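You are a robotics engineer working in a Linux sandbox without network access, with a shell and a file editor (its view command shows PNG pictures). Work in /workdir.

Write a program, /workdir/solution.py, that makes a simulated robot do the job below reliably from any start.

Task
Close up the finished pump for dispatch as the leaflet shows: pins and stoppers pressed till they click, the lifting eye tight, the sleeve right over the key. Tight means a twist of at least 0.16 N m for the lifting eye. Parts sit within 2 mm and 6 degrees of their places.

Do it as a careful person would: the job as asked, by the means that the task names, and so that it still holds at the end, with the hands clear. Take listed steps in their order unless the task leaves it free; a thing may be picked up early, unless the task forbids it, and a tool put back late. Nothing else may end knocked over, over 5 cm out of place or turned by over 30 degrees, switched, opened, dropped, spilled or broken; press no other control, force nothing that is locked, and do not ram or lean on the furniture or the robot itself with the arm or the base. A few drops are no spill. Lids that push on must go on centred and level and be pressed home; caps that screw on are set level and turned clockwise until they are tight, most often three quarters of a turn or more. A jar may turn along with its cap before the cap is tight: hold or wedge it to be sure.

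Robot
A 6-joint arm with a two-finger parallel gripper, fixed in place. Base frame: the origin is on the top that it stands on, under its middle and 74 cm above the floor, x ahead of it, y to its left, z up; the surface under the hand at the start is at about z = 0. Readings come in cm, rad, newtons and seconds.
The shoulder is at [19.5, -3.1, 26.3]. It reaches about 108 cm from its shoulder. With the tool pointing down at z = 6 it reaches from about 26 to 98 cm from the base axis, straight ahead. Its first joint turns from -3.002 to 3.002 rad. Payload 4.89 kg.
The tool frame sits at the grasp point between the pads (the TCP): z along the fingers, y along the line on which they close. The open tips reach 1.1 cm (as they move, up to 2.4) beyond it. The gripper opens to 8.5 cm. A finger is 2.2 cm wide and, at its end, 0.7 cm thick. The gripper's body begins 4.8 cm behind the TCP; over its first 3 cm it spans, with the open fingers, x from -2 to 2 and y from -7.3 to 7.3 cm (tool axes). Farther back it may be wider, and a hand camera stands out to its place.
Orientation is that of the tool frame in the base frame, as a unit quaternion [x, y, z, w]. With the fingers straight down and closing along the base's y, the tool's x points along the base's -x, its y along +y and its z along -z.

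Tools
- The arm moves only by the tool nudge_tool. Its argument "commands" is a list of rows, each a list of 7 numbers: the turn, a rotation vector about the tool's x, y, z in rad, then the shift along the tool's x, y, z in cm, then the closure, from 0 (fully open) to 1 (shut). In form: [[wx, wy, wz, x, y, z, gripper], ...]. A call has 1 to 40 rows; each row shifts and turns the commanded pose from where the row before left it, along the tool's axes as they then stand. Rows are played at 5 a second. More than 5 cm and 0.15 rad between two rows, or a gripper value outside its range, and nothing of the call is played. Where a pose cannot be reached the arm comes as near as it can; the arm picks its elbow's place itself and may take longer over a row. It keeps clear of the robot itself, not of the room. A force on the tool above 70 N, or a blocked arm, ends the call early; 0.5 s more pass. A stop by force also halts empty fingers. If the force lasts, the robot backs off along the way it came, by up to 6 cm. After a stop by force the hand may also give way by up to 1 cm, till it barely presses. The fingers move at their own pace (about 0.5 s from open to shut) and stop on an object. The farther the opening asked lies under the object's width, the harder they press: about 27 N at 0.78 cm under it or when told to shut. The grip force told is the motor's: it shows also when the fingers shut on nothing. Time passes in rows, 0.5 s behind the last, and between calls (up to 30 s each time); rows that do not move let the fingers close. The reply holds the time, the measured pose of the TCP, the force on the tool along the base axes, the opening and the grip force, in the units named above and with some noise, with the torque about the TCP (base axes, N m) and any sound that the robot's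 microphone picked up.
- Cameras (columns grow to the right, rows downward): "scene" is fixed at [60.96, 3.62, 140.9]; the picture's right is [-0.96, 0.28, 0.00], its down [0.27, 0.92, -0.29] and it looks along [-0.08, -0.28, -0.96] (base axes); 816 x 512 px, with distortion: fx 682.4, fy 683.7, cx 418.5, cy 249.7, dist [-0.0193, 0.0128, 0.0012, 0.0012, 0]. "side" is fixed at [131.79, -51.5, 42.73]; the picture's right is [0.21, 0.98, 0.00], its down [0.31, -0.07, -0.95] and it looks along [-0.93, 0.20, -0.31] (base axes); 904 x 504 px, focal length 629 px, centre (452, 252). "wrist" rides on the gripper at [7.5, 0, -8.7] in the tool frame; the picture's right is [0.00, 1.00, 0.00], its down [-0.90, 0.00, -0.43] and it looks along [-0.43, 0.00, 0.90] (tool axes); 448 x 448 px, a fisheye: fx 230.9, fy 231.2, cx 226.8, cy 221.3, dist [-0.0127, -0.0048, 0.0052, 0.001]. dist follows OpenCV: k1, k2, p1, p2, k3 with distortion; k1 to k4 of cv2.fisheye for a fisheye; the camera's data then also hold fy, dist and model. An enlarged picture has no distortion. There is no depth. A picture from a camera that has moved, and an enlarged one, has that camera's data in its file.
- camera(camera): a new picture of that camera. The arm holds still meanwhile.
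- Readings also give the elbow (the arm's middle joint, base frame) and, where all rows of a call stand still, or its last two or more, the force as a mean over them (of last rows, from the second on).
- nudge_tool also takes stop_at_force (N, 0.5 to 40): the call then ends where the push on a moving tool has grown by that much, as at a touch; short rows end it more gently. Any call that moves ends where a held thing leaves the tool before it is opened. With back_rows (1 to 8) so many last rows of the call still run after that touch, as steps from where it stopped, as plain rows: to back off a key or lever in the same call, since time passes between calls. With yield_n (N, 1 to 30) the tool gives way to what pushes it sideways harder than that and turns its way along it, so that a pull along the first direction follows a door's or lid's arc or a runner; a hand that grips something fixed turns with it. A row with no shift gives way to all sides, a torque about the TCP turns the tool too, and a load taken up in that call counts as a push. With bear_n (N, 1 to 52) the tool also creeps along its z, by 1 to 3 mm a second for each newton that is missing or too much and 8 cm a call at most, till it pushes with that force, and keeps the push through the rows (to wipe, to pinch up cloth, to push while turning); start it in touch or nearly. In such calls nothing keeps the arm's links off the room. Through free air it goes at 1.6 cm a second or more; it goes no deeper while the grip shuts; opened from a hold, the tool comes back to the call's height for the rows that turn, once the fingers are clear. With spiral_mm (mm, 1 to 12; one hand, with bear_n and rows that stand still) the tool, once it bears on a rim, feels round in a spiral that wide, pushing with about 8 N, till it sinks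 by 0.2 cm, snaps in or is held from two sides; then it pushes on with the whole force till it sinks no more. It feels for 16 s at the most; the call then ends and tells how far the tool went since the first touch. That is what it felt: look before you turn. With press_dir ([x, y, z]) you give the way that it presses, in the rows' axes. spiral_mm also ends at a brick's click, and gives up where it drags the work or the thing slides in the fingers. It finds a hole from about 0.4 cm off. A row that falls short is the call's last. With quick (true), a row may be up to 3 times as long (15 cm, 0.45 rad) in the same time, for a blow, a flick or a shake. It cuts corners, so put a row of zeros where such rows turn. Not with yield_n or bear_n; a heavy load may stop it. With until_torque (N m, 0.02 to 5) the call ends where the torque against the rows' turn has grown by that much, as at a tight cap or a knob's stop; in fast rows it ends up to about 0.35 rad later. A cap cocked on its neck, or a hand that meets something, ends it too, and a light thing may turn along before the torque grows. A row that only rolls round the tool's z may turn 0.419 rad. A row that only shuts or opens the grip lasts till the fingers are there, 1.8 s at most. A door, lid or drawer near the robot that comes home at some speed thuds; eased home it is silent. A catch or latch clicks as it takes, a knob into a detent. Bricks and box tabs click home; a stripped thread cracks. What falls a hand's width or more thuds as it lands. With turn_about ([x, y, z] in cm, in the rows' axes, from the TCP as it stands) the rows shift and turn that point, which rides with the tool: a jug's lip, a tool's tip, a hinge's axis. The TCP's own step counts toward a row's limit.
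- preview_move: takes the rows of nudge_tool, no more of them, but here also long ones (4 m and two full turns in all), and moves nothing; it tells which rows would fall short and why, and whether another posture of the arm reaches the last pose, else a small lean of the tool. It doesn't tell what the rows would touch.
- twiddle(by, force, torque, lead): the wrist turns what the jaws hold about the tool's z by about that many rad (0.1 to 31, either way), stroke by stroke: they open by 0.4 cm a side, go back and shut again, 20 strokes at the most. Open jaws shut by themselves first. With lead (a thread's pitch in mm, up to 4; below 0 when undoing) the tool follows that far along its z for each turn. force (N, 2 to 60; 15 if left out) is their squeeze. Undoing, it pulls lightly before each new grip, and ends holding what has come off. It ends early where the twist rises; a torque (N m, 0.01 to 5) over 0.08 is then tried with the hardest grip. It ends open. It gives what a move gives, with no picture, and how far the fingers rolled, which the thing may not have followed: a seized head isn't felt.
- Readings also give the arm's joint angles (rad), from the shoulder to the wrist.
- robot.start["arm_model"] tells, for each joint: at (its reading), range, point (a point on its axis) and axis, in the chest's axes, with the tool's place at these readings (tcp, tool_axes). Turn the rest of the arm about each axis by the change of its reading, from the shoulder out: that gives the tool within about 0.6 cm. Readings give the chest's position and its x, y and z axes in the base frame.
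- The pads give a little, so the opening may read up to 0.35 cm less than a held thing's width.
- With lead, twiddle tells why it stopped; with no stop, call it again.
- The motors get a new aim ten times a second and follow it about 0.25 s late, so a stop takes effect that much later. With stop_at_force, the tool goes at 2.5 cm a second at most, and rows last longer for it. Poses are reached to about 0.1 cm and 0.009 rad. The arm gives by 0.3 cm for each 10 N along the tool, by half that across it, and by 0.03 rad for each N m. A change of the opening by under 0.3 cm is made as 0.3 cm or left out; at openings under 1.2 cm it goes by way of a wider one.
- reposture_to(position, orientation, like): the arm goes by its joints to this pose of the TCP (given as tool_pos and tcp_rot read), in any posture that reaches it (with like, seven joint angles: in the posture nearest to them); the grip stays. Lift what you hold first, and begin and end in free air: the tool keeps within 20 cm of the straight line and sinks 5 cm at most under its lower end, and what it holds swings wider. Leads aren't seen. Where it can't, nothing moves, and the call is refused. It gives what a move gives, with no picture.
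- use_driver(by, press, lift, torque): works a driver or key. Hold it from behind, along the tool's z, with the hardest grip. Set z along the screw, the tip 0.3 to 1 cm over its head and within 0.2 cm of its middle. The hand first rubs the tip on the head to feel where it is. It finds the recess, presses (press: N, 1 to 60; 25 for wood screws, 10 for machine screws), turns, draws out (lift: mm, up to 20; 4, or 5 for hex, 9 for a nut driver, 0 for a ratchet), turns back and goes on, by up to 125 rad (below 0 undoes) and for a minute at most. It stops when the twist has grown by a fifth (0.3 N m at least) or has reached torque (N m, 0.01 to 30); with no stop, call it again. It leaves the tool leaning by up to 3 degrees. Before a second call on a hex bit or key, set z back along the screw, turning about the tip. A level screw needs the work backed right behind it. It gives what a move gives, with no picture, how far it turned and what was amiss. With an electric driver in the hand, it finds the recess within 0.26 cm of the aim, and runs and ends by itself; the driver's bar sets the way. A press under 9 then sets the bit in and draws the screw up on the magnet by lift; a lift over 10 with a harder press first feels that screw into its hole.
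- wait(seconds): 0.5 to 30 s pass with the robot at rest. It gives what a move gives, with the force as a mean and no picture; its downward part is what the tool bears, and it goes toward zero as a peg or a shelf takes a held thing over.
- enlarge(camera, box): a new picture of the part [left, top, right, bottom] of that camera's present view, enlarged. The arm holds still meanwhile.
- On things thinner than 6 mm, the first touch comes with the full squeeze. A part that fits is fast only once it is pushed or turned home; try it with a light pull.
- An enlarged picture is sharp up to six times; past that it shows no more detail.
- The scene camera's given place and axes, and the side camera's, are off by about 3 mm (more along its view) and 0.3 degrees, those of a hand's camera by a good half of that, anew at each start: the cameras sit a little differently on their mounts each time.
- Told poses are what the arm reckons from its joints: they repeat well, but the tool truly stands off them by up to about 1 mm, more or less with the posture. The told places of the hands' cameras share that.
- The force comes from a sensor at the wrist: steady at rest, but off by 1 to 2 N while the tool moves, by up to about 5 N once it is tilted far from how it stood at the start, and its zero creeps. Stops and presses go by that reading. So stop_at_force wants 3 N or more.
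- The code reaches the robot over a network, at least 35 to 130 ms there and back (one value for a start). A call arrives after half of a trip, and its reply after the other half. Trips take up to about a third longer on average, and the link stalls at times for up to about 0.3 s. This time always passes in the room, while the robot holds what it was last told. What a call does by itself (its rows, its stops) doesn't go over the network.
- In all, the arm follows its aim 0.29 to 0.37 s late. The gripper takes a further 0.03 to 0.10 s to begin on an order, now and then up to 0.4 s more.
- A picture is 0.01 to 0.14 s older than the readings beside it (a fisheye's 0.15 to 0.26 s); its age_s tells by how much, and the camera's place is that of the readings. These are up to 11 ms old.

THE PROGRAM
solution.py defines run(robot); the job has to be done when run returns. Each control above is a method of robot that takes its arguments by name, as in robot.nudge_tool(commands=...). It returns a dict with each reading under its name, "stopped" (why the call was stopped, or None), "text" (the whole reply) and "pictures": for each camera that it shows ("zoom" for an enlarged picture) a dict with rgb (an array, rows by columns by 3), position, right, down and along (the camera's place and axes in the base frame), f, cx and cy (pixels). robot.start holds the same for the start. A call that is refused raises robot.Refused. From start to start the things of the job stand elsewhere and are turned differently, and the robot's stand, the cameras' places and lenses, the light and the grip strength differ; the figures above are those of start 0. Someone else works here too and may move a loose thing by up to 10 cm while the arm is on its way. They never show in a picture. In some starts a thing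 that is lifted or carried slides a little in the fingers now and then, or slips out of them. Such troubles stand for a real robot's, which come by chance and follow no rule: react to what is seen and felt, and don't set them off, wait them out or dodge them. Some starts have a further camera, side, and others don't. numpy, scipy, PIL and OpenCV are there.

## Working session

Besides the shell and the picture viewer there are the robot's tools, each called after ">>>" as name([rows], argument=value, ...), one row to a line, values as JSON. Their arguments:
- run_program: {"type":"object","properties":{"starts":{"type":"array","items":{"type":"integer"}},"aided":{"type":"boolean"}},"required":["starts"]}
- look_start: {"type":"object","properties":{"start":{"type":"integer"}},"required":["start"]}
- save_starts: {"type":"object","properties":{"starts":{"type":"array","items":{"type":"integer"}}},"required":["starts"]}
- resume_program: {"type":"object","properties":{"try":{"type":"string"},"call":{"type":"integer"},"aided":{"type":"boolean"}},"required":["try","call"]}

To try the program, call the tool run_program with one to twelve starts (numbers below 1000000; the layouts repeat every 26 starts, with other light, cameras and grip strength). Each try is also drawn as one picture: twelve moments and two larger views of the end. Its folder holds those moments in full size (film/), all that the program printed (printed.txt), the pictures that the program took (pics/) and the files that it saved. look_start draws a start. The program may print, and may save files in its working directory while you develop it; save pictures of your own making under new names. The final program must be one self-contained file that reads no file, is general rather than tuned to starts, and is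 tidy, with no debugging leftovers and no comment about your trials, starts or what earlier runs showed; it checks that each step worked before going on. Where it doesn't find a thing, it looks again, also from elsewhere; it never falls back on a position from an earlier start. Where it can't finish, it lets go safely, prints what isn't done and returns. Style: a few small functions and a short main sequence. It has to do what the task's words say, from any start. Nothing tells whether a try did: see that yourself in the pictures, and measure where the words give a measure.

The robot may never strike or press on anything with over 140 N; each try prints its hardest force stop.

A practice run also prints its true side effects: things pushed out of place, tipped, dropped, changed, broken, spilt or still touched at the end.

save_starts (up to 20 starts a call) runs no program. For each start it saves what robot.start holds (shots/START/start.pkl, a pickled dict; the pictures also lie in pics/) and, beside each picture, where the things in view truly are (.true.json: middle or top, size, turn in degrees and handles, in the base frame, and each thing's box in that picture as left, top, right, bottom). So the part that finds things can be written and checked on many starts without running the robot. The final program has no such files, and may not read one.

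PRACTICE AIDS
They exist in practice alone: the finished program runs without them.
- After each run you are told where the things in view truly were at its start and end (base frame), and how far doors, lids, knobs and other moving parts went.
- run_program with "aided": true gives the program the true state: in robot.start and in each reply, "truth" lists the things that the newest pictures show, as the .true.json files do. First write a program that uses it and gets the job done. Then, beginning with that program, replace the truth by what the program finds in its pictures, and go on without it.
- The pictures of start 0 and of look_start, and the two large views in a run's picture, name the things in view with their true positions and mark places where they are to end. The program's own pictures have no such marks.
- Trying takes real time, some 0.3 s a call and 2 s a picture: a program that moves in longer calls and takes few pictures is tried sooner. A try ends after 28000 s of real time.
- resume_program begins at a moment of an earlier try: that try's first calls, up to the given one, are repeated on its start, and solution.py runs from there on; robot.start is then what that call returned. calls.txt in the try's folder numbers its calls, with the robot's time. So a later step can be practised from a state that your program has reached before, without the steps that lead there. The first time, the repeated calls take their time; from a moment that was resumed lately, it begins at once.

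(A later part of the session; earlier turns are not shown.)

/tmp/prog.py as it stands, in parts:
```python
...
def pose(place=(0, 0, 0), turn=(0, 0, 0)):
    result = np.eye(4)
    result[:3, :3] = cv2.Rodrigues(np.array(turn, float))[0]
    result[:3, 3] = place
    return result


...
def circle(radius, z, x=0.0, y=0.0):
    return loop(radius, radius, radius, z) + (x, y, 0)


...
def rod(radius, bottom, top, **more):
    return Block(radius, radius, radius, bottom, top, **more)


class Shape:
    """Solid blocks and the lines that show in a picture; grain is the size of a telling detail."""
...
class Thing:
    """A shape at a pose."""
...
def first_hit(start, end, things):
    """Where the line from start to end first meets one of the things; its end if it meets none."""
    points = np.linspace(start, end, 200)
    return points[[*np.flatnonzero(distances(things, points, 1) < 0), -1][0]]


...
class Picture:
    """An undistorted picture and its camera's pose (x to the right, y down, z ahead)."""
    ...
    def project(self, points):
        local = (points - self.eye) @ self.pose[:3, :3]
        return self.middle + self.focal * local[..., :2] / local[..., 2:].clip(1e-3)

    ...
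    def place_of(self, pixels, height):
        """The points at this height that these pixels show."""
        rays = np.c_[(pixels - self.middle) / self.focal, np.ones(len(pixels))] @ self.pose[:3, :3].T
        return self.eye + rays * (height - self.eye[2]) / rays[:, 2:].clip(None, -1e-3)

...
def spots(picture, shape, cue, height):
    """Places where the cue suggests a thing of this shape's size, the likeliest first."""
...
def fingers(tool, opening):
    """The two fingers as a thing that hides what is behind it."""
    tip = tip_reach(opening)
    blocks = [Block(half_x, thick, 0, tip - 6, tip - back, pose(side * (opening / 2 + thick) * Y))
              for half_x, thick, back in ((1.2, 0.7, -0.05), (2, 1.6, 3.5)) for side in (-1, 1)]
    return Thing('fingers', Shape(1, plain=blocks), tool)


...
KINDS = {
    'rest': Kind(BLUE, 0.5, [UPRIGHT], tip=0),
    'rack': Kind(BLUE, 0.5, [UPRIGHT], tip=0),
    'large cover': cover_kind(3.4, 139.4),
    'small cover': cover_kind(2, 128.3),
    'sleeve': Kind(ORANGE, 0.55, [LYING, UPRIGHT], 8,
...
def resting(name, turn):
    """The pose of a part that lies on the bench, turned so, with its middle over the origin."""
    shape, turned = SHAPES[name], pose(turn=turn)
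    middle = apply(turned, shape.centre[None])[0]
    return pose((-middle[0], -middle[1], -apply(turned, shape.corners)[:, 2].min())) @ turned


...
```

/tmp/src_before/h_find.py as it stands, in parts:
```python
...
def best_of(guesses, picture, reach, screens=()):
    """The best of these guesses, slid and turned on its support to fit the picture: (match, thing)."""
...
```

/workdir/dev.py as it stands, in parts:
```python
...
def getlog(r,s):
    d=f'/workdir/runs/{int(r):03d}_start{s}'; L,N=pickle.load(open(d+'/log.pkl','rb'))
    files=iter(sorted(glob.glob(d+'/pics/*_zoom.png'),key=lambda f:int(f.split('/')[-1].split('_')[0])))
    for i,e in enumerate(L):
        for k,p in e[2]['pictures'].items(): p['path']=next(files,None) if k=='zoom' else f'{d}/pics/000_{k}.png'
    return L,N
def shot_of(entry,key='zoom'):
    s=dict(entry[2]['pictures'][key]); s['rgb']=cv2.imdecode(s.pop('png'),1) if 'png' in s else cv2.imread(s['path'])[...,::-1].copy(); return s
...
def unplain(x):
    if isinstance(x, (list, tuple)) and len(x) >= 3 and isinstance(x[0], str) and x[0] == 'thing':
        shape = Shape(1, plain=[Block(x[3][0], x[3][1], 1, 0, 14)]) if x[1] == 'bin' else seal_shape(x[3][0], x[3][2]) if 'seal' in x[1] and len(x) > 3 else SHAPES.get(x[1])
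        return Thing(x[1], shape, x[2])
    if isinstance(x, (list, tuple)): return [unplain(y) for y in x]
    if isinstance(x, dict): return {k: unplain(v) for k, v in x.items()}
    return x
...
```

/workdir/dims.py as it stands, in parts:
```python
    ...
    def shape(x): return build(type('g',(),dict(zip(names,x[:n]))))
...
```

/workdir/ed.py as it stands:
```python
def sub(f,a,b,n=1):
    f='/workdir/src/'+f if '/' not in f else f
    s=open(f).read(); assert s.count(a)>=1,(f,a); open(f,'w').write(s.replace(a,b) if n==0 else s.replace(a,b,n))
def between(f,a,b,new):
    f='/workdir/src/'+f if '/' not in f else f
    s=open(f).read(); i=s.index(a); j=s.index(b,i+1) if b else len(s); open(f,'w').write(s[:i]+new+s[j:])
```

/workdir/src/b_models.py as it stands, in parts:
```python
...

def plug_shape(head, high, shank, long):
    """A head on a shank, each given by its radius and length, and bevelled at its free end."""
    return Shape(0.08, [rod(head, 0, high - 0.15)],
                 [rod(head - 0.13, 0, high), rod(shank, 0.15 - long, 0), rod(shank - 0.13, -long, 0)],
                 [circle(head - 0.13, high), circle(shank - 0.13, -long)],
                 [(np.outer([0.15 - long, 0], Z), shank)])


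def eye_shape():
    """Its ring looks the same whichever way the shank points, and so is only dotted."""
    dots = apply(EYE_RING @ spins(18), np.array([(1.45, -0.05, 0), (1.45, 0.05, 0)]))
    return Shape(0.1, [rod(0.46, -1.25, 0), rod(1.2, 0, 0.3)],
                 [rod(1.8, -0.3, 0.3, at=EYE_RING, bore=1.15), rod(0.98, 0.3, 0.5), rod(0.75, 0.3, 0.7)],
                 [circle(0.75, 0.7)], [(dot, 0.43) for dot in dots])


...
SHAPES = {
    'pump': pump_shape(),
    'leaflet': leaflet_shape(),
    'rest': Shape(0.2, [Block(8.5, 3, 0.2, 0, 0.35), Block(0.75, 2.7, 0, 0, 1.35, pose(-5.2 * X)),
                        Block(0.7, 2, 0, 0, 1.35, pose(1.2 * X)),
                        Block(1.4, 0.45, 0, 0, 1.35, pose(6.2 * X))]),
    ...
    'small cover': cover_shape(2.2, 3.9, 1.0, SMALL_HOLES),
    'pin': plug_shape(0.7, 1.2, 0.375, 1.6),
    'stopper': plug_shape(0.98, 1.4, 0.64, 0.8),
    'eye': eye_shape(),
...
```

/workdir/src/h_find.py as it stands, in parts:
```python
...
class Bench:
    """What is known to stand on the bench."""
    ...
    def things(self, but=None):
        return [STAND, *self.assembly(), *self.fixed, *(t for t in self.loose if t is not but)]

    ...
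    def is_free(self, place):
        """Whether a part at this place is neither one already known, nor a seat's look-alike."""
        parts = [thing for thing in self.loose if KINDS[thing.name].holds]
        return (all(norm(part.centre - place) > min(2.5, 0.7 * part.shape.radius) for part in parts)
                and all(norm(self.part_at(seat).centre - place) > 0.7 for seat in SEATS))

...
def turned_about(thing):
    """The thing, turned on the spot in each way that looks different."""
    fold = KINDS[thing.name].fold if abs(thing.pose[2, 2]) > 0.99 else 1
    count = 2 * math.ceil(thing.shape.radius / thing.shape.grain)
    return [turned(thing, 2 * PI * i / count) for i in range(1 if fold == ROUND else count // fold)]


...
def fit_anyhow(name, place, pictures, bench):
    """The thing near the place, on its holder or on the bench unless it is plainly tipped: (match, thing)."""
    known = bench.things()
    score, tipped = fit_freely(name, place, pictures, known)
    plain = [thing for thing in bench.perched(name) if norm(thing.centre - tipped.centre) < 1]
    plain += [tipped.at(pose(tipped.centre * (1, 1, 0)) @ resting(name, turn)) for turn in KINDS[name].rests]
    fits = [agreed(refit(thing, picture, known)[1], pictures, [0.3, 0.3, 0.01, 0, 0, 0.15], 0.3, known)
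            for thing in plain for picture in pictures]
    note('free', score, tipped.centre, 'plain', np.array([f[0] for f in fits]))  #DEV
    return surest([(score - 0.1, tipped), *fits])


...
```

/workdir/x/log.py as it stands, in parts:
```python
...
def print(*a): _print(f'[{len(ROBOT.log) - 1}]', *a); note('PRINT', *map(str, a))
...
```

View /workdir/v/a.png

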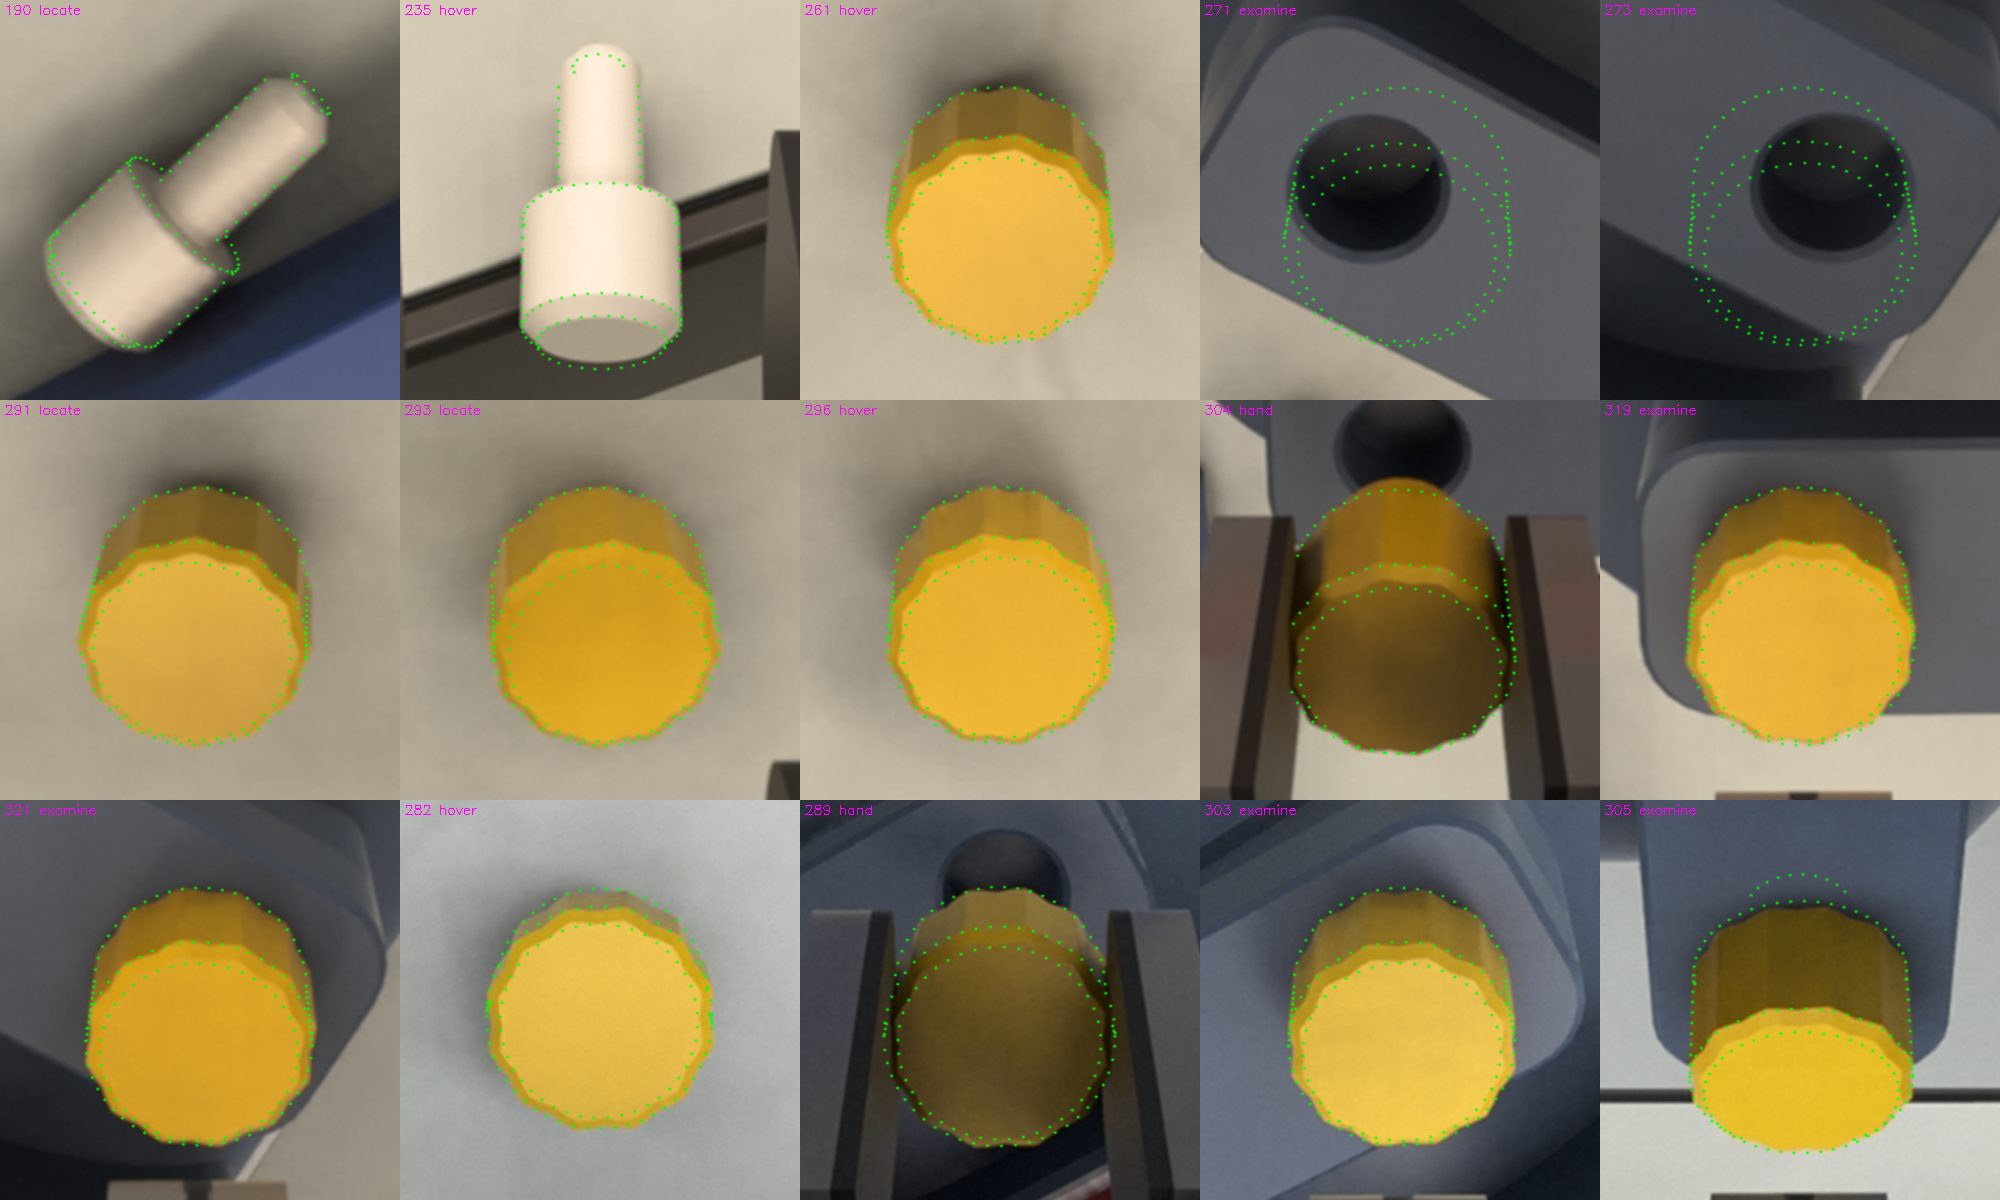

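```bash
cd /workdir && export OPENBLAS_NUM_THREADS=1 && python - <<'E'
from ed import *
between('b_models.py','def plug_shape(','def eye_shape','''def plug_shape(head, high, shank, long, cut):
    """A head on a shank, each given by its radius and length, and cut back at its free end."""
    return Shape(0.08, [rod(head, 0, high - cut)],
                 [rod(head - cut, 0, high), rod(shank, cut - long, 0), rod(shank - cut, -long, 0)],
                 [circle(head - cut, high), circle(shank - cut, -long)],
                 [(np.outer([cut - long, 0], Z), shank)])


''')
sub('b_models.py','plug_shape(0.7, 1.2, 0.375, 1.6)','plug_shape(0.7, 1.2, 0.375, 1.6, 0.14)')
sub('b_models.py','plug_shape(0.98, 1.4, 0.64, 0.8)','plug_shape(0.98, 1.4, 0.64, 0.8, 0.1)')
sub('h_find.py','[0.3, 0.3, 0.01, 0, 0, 0.15], 0.3, known)','[0.3, 0.3, 0.05, 0, 0, 0.15], 0.3, known)')
E
cat > t20.py <<'E'
from vw import *
NAMES={'large seal':'large port seal','small seal':'small port seal','large cover':'large port cover','small cover':'small port cover','key':'shaft key','sleeve':'shaft sleeve','pin':'push pin','stopper':'dust stopper','eye':'lifting eye'}
for r,s in [(26,30),(27,27)]:
  L,N=getlog(r,s); n=0
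  for i,a,k in N:
    if 'wide' not in k: continue
    name,place=a[1],a[2]; shape=SHAPES[name]
    if name=='large cover' and i>200: continue
    b=Bench(**unplain(k['bench'])); known=b.things(); picture=Picture(shot_of(L[i]),k['wide'],[fingers(k['screens'],k['w'])])
    T=[np.array(x['centre']) for x in L[i][2].get('truth',[]) if x['name']==NAMES[name] and b.is_free(np.array(x['centre']))]
    t0=time.time()
    ends = picture.place_of(picture.project(spots(picture, shape, KINDS[name].cue, place[2])), 0)
    hits=[first_hit(picture.eye,e,known) for e in ends]
    F=[best_of(turned_about(Thing(name,shape,pose(h)@resting(name,KINDS[name].rests[0]))),picture,shape.radius) for h in hits]
    F=[(sc-0.02*norm(t.centre-place),sc,t) for sc,t in F if b.is_free(t.centre)]; F.sort(key=lambda f:-f[0])
    print(r,i,name,len(hits),[(round(float(sc),2),round(float(min([norm(t.centre-x) for x in T],default=99)),1)) for _,sc,t in F[:6]],round(time.time()-t0))
E
python t20.py; python t14.py 27 27 293
```

```text
26 75 large seal 29 [(0.89, 0.9), (0.89, 0.9), (0.85, 1.1), (0.32, 8.3), (0.32, 8.3), (0.51, 18.4)] 1
26 132 small seal 58 [(0.9, 0.6), (0.9, 0.6), (0.89, 0.4), (0.88, 0.4), (0.67, 12.0), (0.62, 8.6)] 1
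26 192 large cover 4 [(0.97, 0.1), (0.97, 0.1), (0.97, 0.1), (0.25, 8.2)] 1
27 74 large cover 6 [(0.98, 0.2), (0.98, 0.2), (0.98, 0.2), (0.98, 0.2), (0.98, 0.2), (0.98, 0.2)] 2
27 132 small cover 7 [(0.96, 0.1), (0.96, 0.1), (0.96, 0.1), (0.96, 0.1), (0.96, 0.1), (0.96, 0.1)] 1
27 188 pin 29 [(0.73, 6.5), (0.72, 6.5), (0.65, 10.2), (0.62, 10.2), (0.53, 13.8), (0.48, 13.7)] 5
27 289 stopper 11 [(0.94, 0.0), (0.93, 0.0), (0.93, 0.0), (0.93, 0.1), (0.92, 0.1), (0.93, 8.6)] 0
27 351 eye 1 [(0.55, 0.5)] 0
27 382 eye 3 [(0.62, 0.1), (0.3, 2.6), (0.1, 12.9)] 1
27 415 eye 6 [(0.61, 0.1), (0.14, 9.8), (0.28, 18.3), (0.05, 9.5), (0.02, 12.5)] 1
27 441 eye 3 [(0.62, 0.3), (0.12, 10.7), (0.06, 12.8)] 1
27 485 eye 4 [(0.72, 0.2), (0.33, 13.4), (0.15, 9.6), (0.19, 16.3)] 1
27 527 eye 5 [(0.7, 0.1), (0.29, 12.3), (0.15, 9.6), (0.12, 12.6), (0.14, 16.6)] 1
27 575 eye 9 [(0.65, 0.1), (0.54, 14.1), (0.44, 18.1), (0.27, 12.3), (0.22, 11.9), (0.14, 9.6)] 2
27 606 eye 9 [(0.54, 0.4), (0.54, 21.9), (0.28, 12.1), (0.29, 17.5), (0.13, 9.2), (0.08, 8.9)] 2
27 654 eye 4 [(0.37, 1.5), (0.27, 10.6), (0.15, 9.1), (0.09, 14.8)] 1
27 686 eye 9 [(0.42, 1.4), (0.19, 11.0), (0.08, 8.7), (0.07, 8.5), (0.1, 12.4), (0.1, 13.3)] 2
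27 733 eye 9 [(0.64, 0.3), (0.25, 11.0), (0.13, 11.5), (0.05, 8.9), (0.17, 15.5), (0.16, 13.2)] 2
27 786 eye 3 [(0.32, 12.6), (0.21, 9.2), (0.1, 14.0)] 1
27 817 eye 40 [(0.26, 21.9), (0.29, 20.9), (0.27, 22.0), (0.28, 27.4), (0.38, 31.2), (0.28, 28.4)] 10
    rank 4
    free 0.869261411862942 [82.555 15.805  1.211] plain [0.843 0.841 0.269 0.266 0.461 0.558]
293 stopper 0.84 [82.559 15.819  1.107] tilt 0 | truth ([82.5, 15.8, 1.1], 0) 5 s
```

```bash
cd /workdir; ls; wc -l src/*; cat build.sh; ls x; cat src/a_geometry.py src/b_models.py
```

```text
__pycache__
build.sh
cal12.pkl
cal6.pkl
cl.py
cv.py
dev.py
dims.py
ed.py
ef.py
eye.pkl
fix.pkl
lay.pkl
lay.py
leaf12.pkl
lg.py
mk.py
old
pics
q.py
runs
sh.py
shots
solution.py
sq.py
src
start0
t1.py
t10.py
t11.py
t12.py
t13.py
t14.py
t15.py
t16.py
t17.py
t18.py
t19.py
t2.py
t20.py
t3.py
t4.py
t5.py
t6.py
t7.py
t8.py
t9.py
tools.py
v
vw.py
x
zs.py
  174 src/a_geometry.py
  101 src/b_models.py
  234 src/c_vision.py
  187 src/d_body.py
  108 src/e_arm.py
  142 src/f_parts.py
  150 src/g_plan.py
  335 src/h_find.py
  367 src/i_skills.py
 1798 total
#!/bin/bash
# build.sh [extra files]: concatenates the modules (and development extras) into solution.py
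cd /workdir; cat src/[a-w]_*.py "$@" > solution.py; python -m py_compile solution.py && wc -l solution.py
e1.py
e2.py
e3.py
e4.py
e5.py
e6.py
e7.py
log.py
only.py
res.py
"""Closes up the pump as its leaflet shows: seals, covers, pins, stoppers, eye, key and sleeve.

Things are found by fitting their outlines to pictures.  Grasps and paths are chosen against a
model of the bench and of the arm, and each part is set in by feel and then looked at.
Lengths are in cm, angles in rad and forces in N.  A pose is a 4 x 4 matrix.
"""
import itertools
import math
from dataclasses import dataclass, field

import cv2
import numpy as np
from numpy.linalg import inv, norm
from scipy.optimize import least_squares
from scipy.sparse.csgraph import shortest_path
from scipy.spatial.transform import Rotation

X, Y, Z = np.eye(3)
PI = math.pi


class Setback(Exception):
    """A step did not work; the message tells how."""


# ---------------------------------------------------------------- geometry

def pose(place=(0, 0, 0), turn=(0, 0, 0)):
    result = np.eye(4)
    result[:3, :3] = cv2.Rodrigues(np.array(turn, float))[0]
    result[:3, 3] = place
    return result


def frame(x, z, place):
    """The pose at place with these x and z axes."""
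    return np.vstack([np.column_stack([x, np.cross(z, x), z, place]), [0, 0, 0, 1]])


def spins(count):
    """So many poses, evenly turned about z."""
    return np.array([pose(turn=2 * PI * i / count * Z) for i in range(count)])


def apply(poses, points):
    return points @ poses[..., :3, :3].swapaxes(-1, -2) + poses[..., None, :3, 3]


def unit(vectors):
    return vectors / (norm(vectors, axis=-1, keepdims=True) + 1e-12)


def turn_between(a, b):
    """The rotation vector from pose a to pose b, in a's axes."""
    return Rotation.from_matrix(a[:3, :3].T @ b[:3, :3]).as_rotvec()


def grid(reach, step):
    """Level offsets within a disc."""
    ticks = step * np.arange(-(reach // step), reach // step + 1)
    return np.array([(x, y, 0) for x in ticks for y in ticks if math.hypot(x, y) <= reach])


def loop(half_x, half_y, corner, z):
    """A closed line round a rectangle with rounded corners."""
    angles = np.arange(4)[:, None] * PI / 2 + np.linspace(0, PI / 2, 13)
    x = np.array([[1], [-1], [-1], [1]]) * (half_x - corner) + corner * np.cos(angles)
    y = np.array([[1], [1], [-1], [-1]]) * (half_y - corner) + corner * np.sin(angles)
    points = np.column_stack([x.ravel(), y.ravel(), np.full(x.size, z)])
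    return np.vstack([points, points[:1]])


def circle(radius, z, x=0.0, y=0.0):
    return loop(radius, radius, radius, z) + (x, y, 0)


@dataclass
class Block:
    """A rectangle with rounded corners, drawn out along the z of its frame."""
    half_x: float
    half_y: float
    corner: float
    bottom: float
    top: float
    at: np.ndarray = field(default_factory=pose)
    bore: float = 0.0
    bevel: float = 0.0

    def distance(self, points):
        local = apply(inv(self.at), points)
        x = abs(local[:, 0]) - self.half_x + self.corner
        y = abs(local[:, 1]) - self.half_y + self.corner
        across = np.hypot(x.clip(0), y.clip(0)) + np.maximum(x, y).clip(None, 0) - self.corner
        if self.bore:
            across = np.maximum(across, self.bore - np.hypot(local[:, 0], local[:, 1]))
        along = np.maximum(self.bottom - local[:, 2], local[:, 2] - self.top)
        return np.hypot(across.clip(0), along.clip(0)) + np.maximum(across, along).clip(None, 0)

    def lines(self):
        """The block's rims, and its upright edges as tubes: (points, tube radius) for each."""
        a, b, r, cut = self.half_x, self.half_y, self.corner, self.bevel
        rims = [loop(a, b, r, self.bottom + cut), loop(a, b, r, self.top - cut)]
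        if cut:
            rims += [loop(a - cut, b - cut, max(r - cut, 0), z) for z in (self.bottom, self.top)]
        if self.bore:
            rims += [circle(self.bore, z) for z in (self.bottom + cut, self.top - cut)]
        corners = sorted({(i * (a - r), j * (b - r)) for i in (-1, 1) for j in (-1, 1)})
        tubes = [np.array([(x, y, self.bottom + cut), (x, y, self.top - cut)]) for x, y in corners]
        return [(apply(self.at, p), 0) for p in rims] + [(apply(self.at, p), r) for p in tubes]


def rod(radius, bottom, top, **more):
    return Block(radius, radius, radius, bottom, top, **more)


class Shape:
    """Solid blocks and the lines that show in a picture; grain is the size of a telling detail."""

    def __init__(self, grain, drawn=(), plain=(), lines=(), tubes=()):
        self.grain, self.blocks = grain, [*drawn, *plain]
        corners = np.vstack([points for block in self.blocks for points, _ in block.lines()])
        self.centre = (corners.min(0) + corners.max(0)) / 2
        self.radius = norm(corners - self.centre, axis=1).max()
        self.corners = corners
        self.skin = corners[np.unique(corners // (self.radius / 3), axis=0, return_index=True)[1]]
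        strokes = [line for block in drawn for line in block.lines()]
        strokes += [(np.array(line, float), 0) for line in lines] + list(tubes)
        self.marks = np.vstack([np.empty((0, 7)), *(self.marks_along(*s) for s in strokes)])

    def marks_along(self, points, radius):
        """Evenly spaced rows of place, direction and signed tube radius along a line."""
        run = np.r_[0, np.cumsum(norm(np.diff(points, axis=0), axis=1))]
        count = max(1, round(run[-1] / min(0.35, 1.5 * self.grain)))
        stops = (np.arange(count) + 0.5) * run[-1] / count
        before, after = (np.column_stack([np.interp(stops + step, run, c) for c in points.T])
                         for step in (-0.04, 0.04))
        marks = np.hstack([(before + after) / 2, unit(after - before)])
        return np.vstack([np.c_[marks, np.full(count, r)] for r in sorted({radius, -radius})])


@dataclass(eq=False)
class Thing:
    """A shape at a pose."""
    name: str
    shape: Shape
    pose: np.ndarray

    @property
    def centre(self):
        return apply(self.pose, self.shape.centre[None])[0]

    def at(self, new_pose):
        return Thing(self.name, self.shape, new_pose)


def distances(things, points, limit):
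    """How far each point is from the nearest thing, up to limit; negative inside."""
    flat = points.reshape(-1, 3)
    result = np.full(len(flat), float(limit))
    low, high = flat.min(0, initial=np.inf), flat.max(0, initial=-np.inf)
    for thing in things:
        centre, reach = thing.centre, thing.shape.radius + limit
        if norm(centre - centre.clip(low, high)) < reach:
            near = np.flatnonzero(((flat - centre) ** 2).sum(1) < reach ** 2)
            local = (flat[near] - thing.pose[:3, 3]) @ thing.pose[:3, :3]
            for block in thing.shape.blocks:
                result[near] = np.minimum(result[near], block.distance(local))
    return result.reshape(points.shape[:-1])


def first_hit(start, end, things):
    """Where the line from start to end first meets one of the things; its end if it meets none."""
    points = np.linspace(start, end, 200)
    return points[[*np.flatnonzero(distances(things, points, 1) < 0), -1][0]]


# ---------------------------------------------------------------- the things of the job
# A part's frame lies in the face on which it is seated, with z pointing out of its seat.

TOP = 13.2                                            # the pump's upper faces
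KEYWAY, SMALL_PORT, BOSS, LARGE_PORT, VENTS = -13.25, -4.85, 0.75, 7.15, 13.55    # along its x
LARGE_HOLES = [(x, y) for x in (-1.8, 1.8) for y in (-3.5, 3.5)]
SMALL_HOLES = [(0, -2.9), (0, 2.9)]
PIN_HOLES = ([(LARGE_PORT + x, y) for x, y in LARGE_HOLES]
             + [(SMALL_PORT + x, y) for x, y in SMALL_HOLES])
STOPPER_HOLES = [(VENTS, -2.1), (VENTS, 2.1)]
RACK_HOLES = [(x, y) for x in (-5.7, -1.9, 1.9) for y in (-2, 2)]
AXLE = pose(6.2 * Z, PI / 2 * Y)                      # z runs along the shaft
EYE_RING = pose(2.2 * Z, PI / 2 * Y)
BOARD = pose(-9.65 * Y, math.radians(62) * X)         # the leaflet's leaning face


def pump_shape():
    large, small, boss, vents = (pose(x * X) for x in (LARGE_PORT, SMALL_PORT, BOSS, VENTS))
    discs = [(2, -10.92), (3.98, -9.85), (5.78, -9.37), (5.78, -8.35)]
    return Shape(
        0.35,
        drawn=[rod(1.5, -15.82, -10.9, at=AXLE, bevel=0.1)],
        plain=[rod(1.95, -10.9, -9.9, at=AXLE), rod(3.9, -9.9, -9.3, at=AXLE),
               rod(5.75, -9.35, -8.3, at=AXLE), rod(5.3, -8.3, 15.8, at=AXLE),
               Block(2.95, 4.74, 0.8, 7, TOP, large, bore=2.5), rod(1.52, 9, TOP, at=boss),
               Block(2.35, 4.04, 0.8, 7, TOP, small, bore=1.8),
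               Block(1.35, 3.55, 0.8, 9, TOP - 0.1, vents),
               *(Block(1.5, 5.9, 0, 0, 2, pose(x * X)) for x in (-6.5, 11))],
        lines=[apply(large, loop(2.95, 4.74, 0.8, TOP)), apply(small, loop(2.35, 4.04, 0.8, TOP)),
               apply(vents, loop(1.35, 3.55, 0.8, TOP - 0.1)), loop(2.05, 0.55, 0, 7.6) + KEYWAY * X,
               circle(2.5, TOP, LARGE_PORT), circle(1.78, TOP - 0.5, LARGE_PORT),
               circle(1.8, TOP, SMALL_PORT), circle(1.08, TOP - 0.5, SMALL_PORT),
               circle(1.52, TOP, BOSS), circle(0.49, TOP, BOSS),
               *(circle(0.44, TOP, *hole) for hole in PIN_HOLES),
               *(circle(0.68, TOP - 0.1, *hole) for hole in STOPPER_HOLES),
               *(apply(AXLE, circle(*disc)) for disc in discs)])


def leaflet_shape():
    rows = [[(-20, v, 0), (20, v, 0)] for v in (1, 14.2, 27.3)]
    columns = [[(u, 1, 0), (u, 27.3, 0)] for u in range(-20, 21, 8)]
    return Shape(0.45, plain=[Block(21, 15, 0, -1, 0, BOARD @ pose(15 * Y)),
                              Block(21, 3, 0, 0, 18, pose(7 * Y))],
                 lines=[apply(BOARD, np.array(line)) for line in rows + columns])


def seal_shape(radius, squashed=1.0):
    return Shape(0.1, [rod(radius, 0.05, 0.42, bore=radius - 0.55, at=np.diag([1, squashed, 1, 1]))])


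def cover_shape(half_x, half_y, spigot, holes):
    return Shape(0.15, [Block(half_x, half_y, 0.8, 0, 0.5, bevel=0.07), rod(1, 0.35, 2.1, bevel=0.15)],
                 [rod(spigot, -0.8, 0)],
                 [circle(spigot - 0.1, -0.8), *(circle(0.43, z, *hole) for hole in holes for z in (0, 0.43))],
                 [(np.outer([-0.7, 0], Z), spigot)])


def plug_shape(head, high, shank, long, cut):
    """A head on a shank, each given by its radius and length, and cut back at its free end."""
    return Shape(0.08, [rod(head, 0, high - cut)],
                 [rod(head - cut, 0, high), rod(shank, cut - long, 0), rod(shank - cut, -long, 0)],
                 [circle(head - cut, high), circle(shank - cut, -long)],
                 [(np.outer([cut - long, 0], Z), shank)])


def eye_shape():
    """Its ring looks the same whichever way the shank points, and so is only dotted."""
    dots = apply(EYE_RING @ spins(18), np.array([(1.45, -0.05, 0), (1.45, 0.05, 0)]))
    return Shape(0.1, [rod(0.46, -1.25, 0), rod(1.2, 0, 0.3)],
                 [rod(1.8, -0.3, 0.3, at=EYE_RING, bore=1.15), rod(0.98, 0.3, 0.5), rod(0.75, 0.3, 0.7)],
                 [circle(0.75, 0.7)], [(dot, 0.43) for dot in dots])


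def sleeve_shape():
    corners = 2.706 * spins(16)[1::2, :3, 0]
    rims = [np.vstack([corners, corners[:1]]) + z * Z for z in (0.1, 6.2)]
    return Shape(0.15, plain=[Block(2.5, 1.035, 0, 0, 6.3, at) for at in spins(8)[:4]],
                 lines=[*rims, *([c + 0.1 * Z, c + 6.2 * Z] for c in corners), circle(2.2, 0)])


MOUTH = Shape(0.15, plain=[rod(2.2, 0, 0.1)], lines=[circle(2.2, 0)])       # the sleeve's open end
SHAPES = {
    'pump': pump_shape(),
    'leaflet': leaflet_shape(),
    'rest': Shape(0.2, [Block(8.5, 3, 0.2, 0, 0.35), Block(0.75, 2.7, 0, 0, 1.35, pose(-5.2 * X)),
                        Block(0.7, 2, 0, 0, 1.35, pose(1.2 * X)),
                        Block(1.4, 0.45, 0, 0, 1.35, pose(6.2 * X))]),
    'rack': Shape(0.2, [Block(7.7, 3.8, 0.2, 0, 2.1)],
                  lines=[circle(0.44, 2.1, *hole) for hole in [*RACK_HOLES, (5.7, 0)]]),
    'large seal': seal_shape(2.4),
    'small seal': seal_shape(1.7),
    'large cover': cover_shape(2.8, 4.6, 1.7, LARGE_HOLES),
    'small cover': cover_shape(2.2, 3.9, 1.0, SMALL_HOLES),
    'pin': plug_shape(0.7, 1.2, 0.375, 1.6, 0.14),
    'stopper': plug_shape(0.98, 1.4, 0.64, 0.8, 0.1),
    'eye': eye_shape(),
    'key': Shape(0.1, [Block(2, 0.5, 0.2, 0, 0.9, bevel=0.05)]),
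    'sleeve': sleeve_shape(),
}
```

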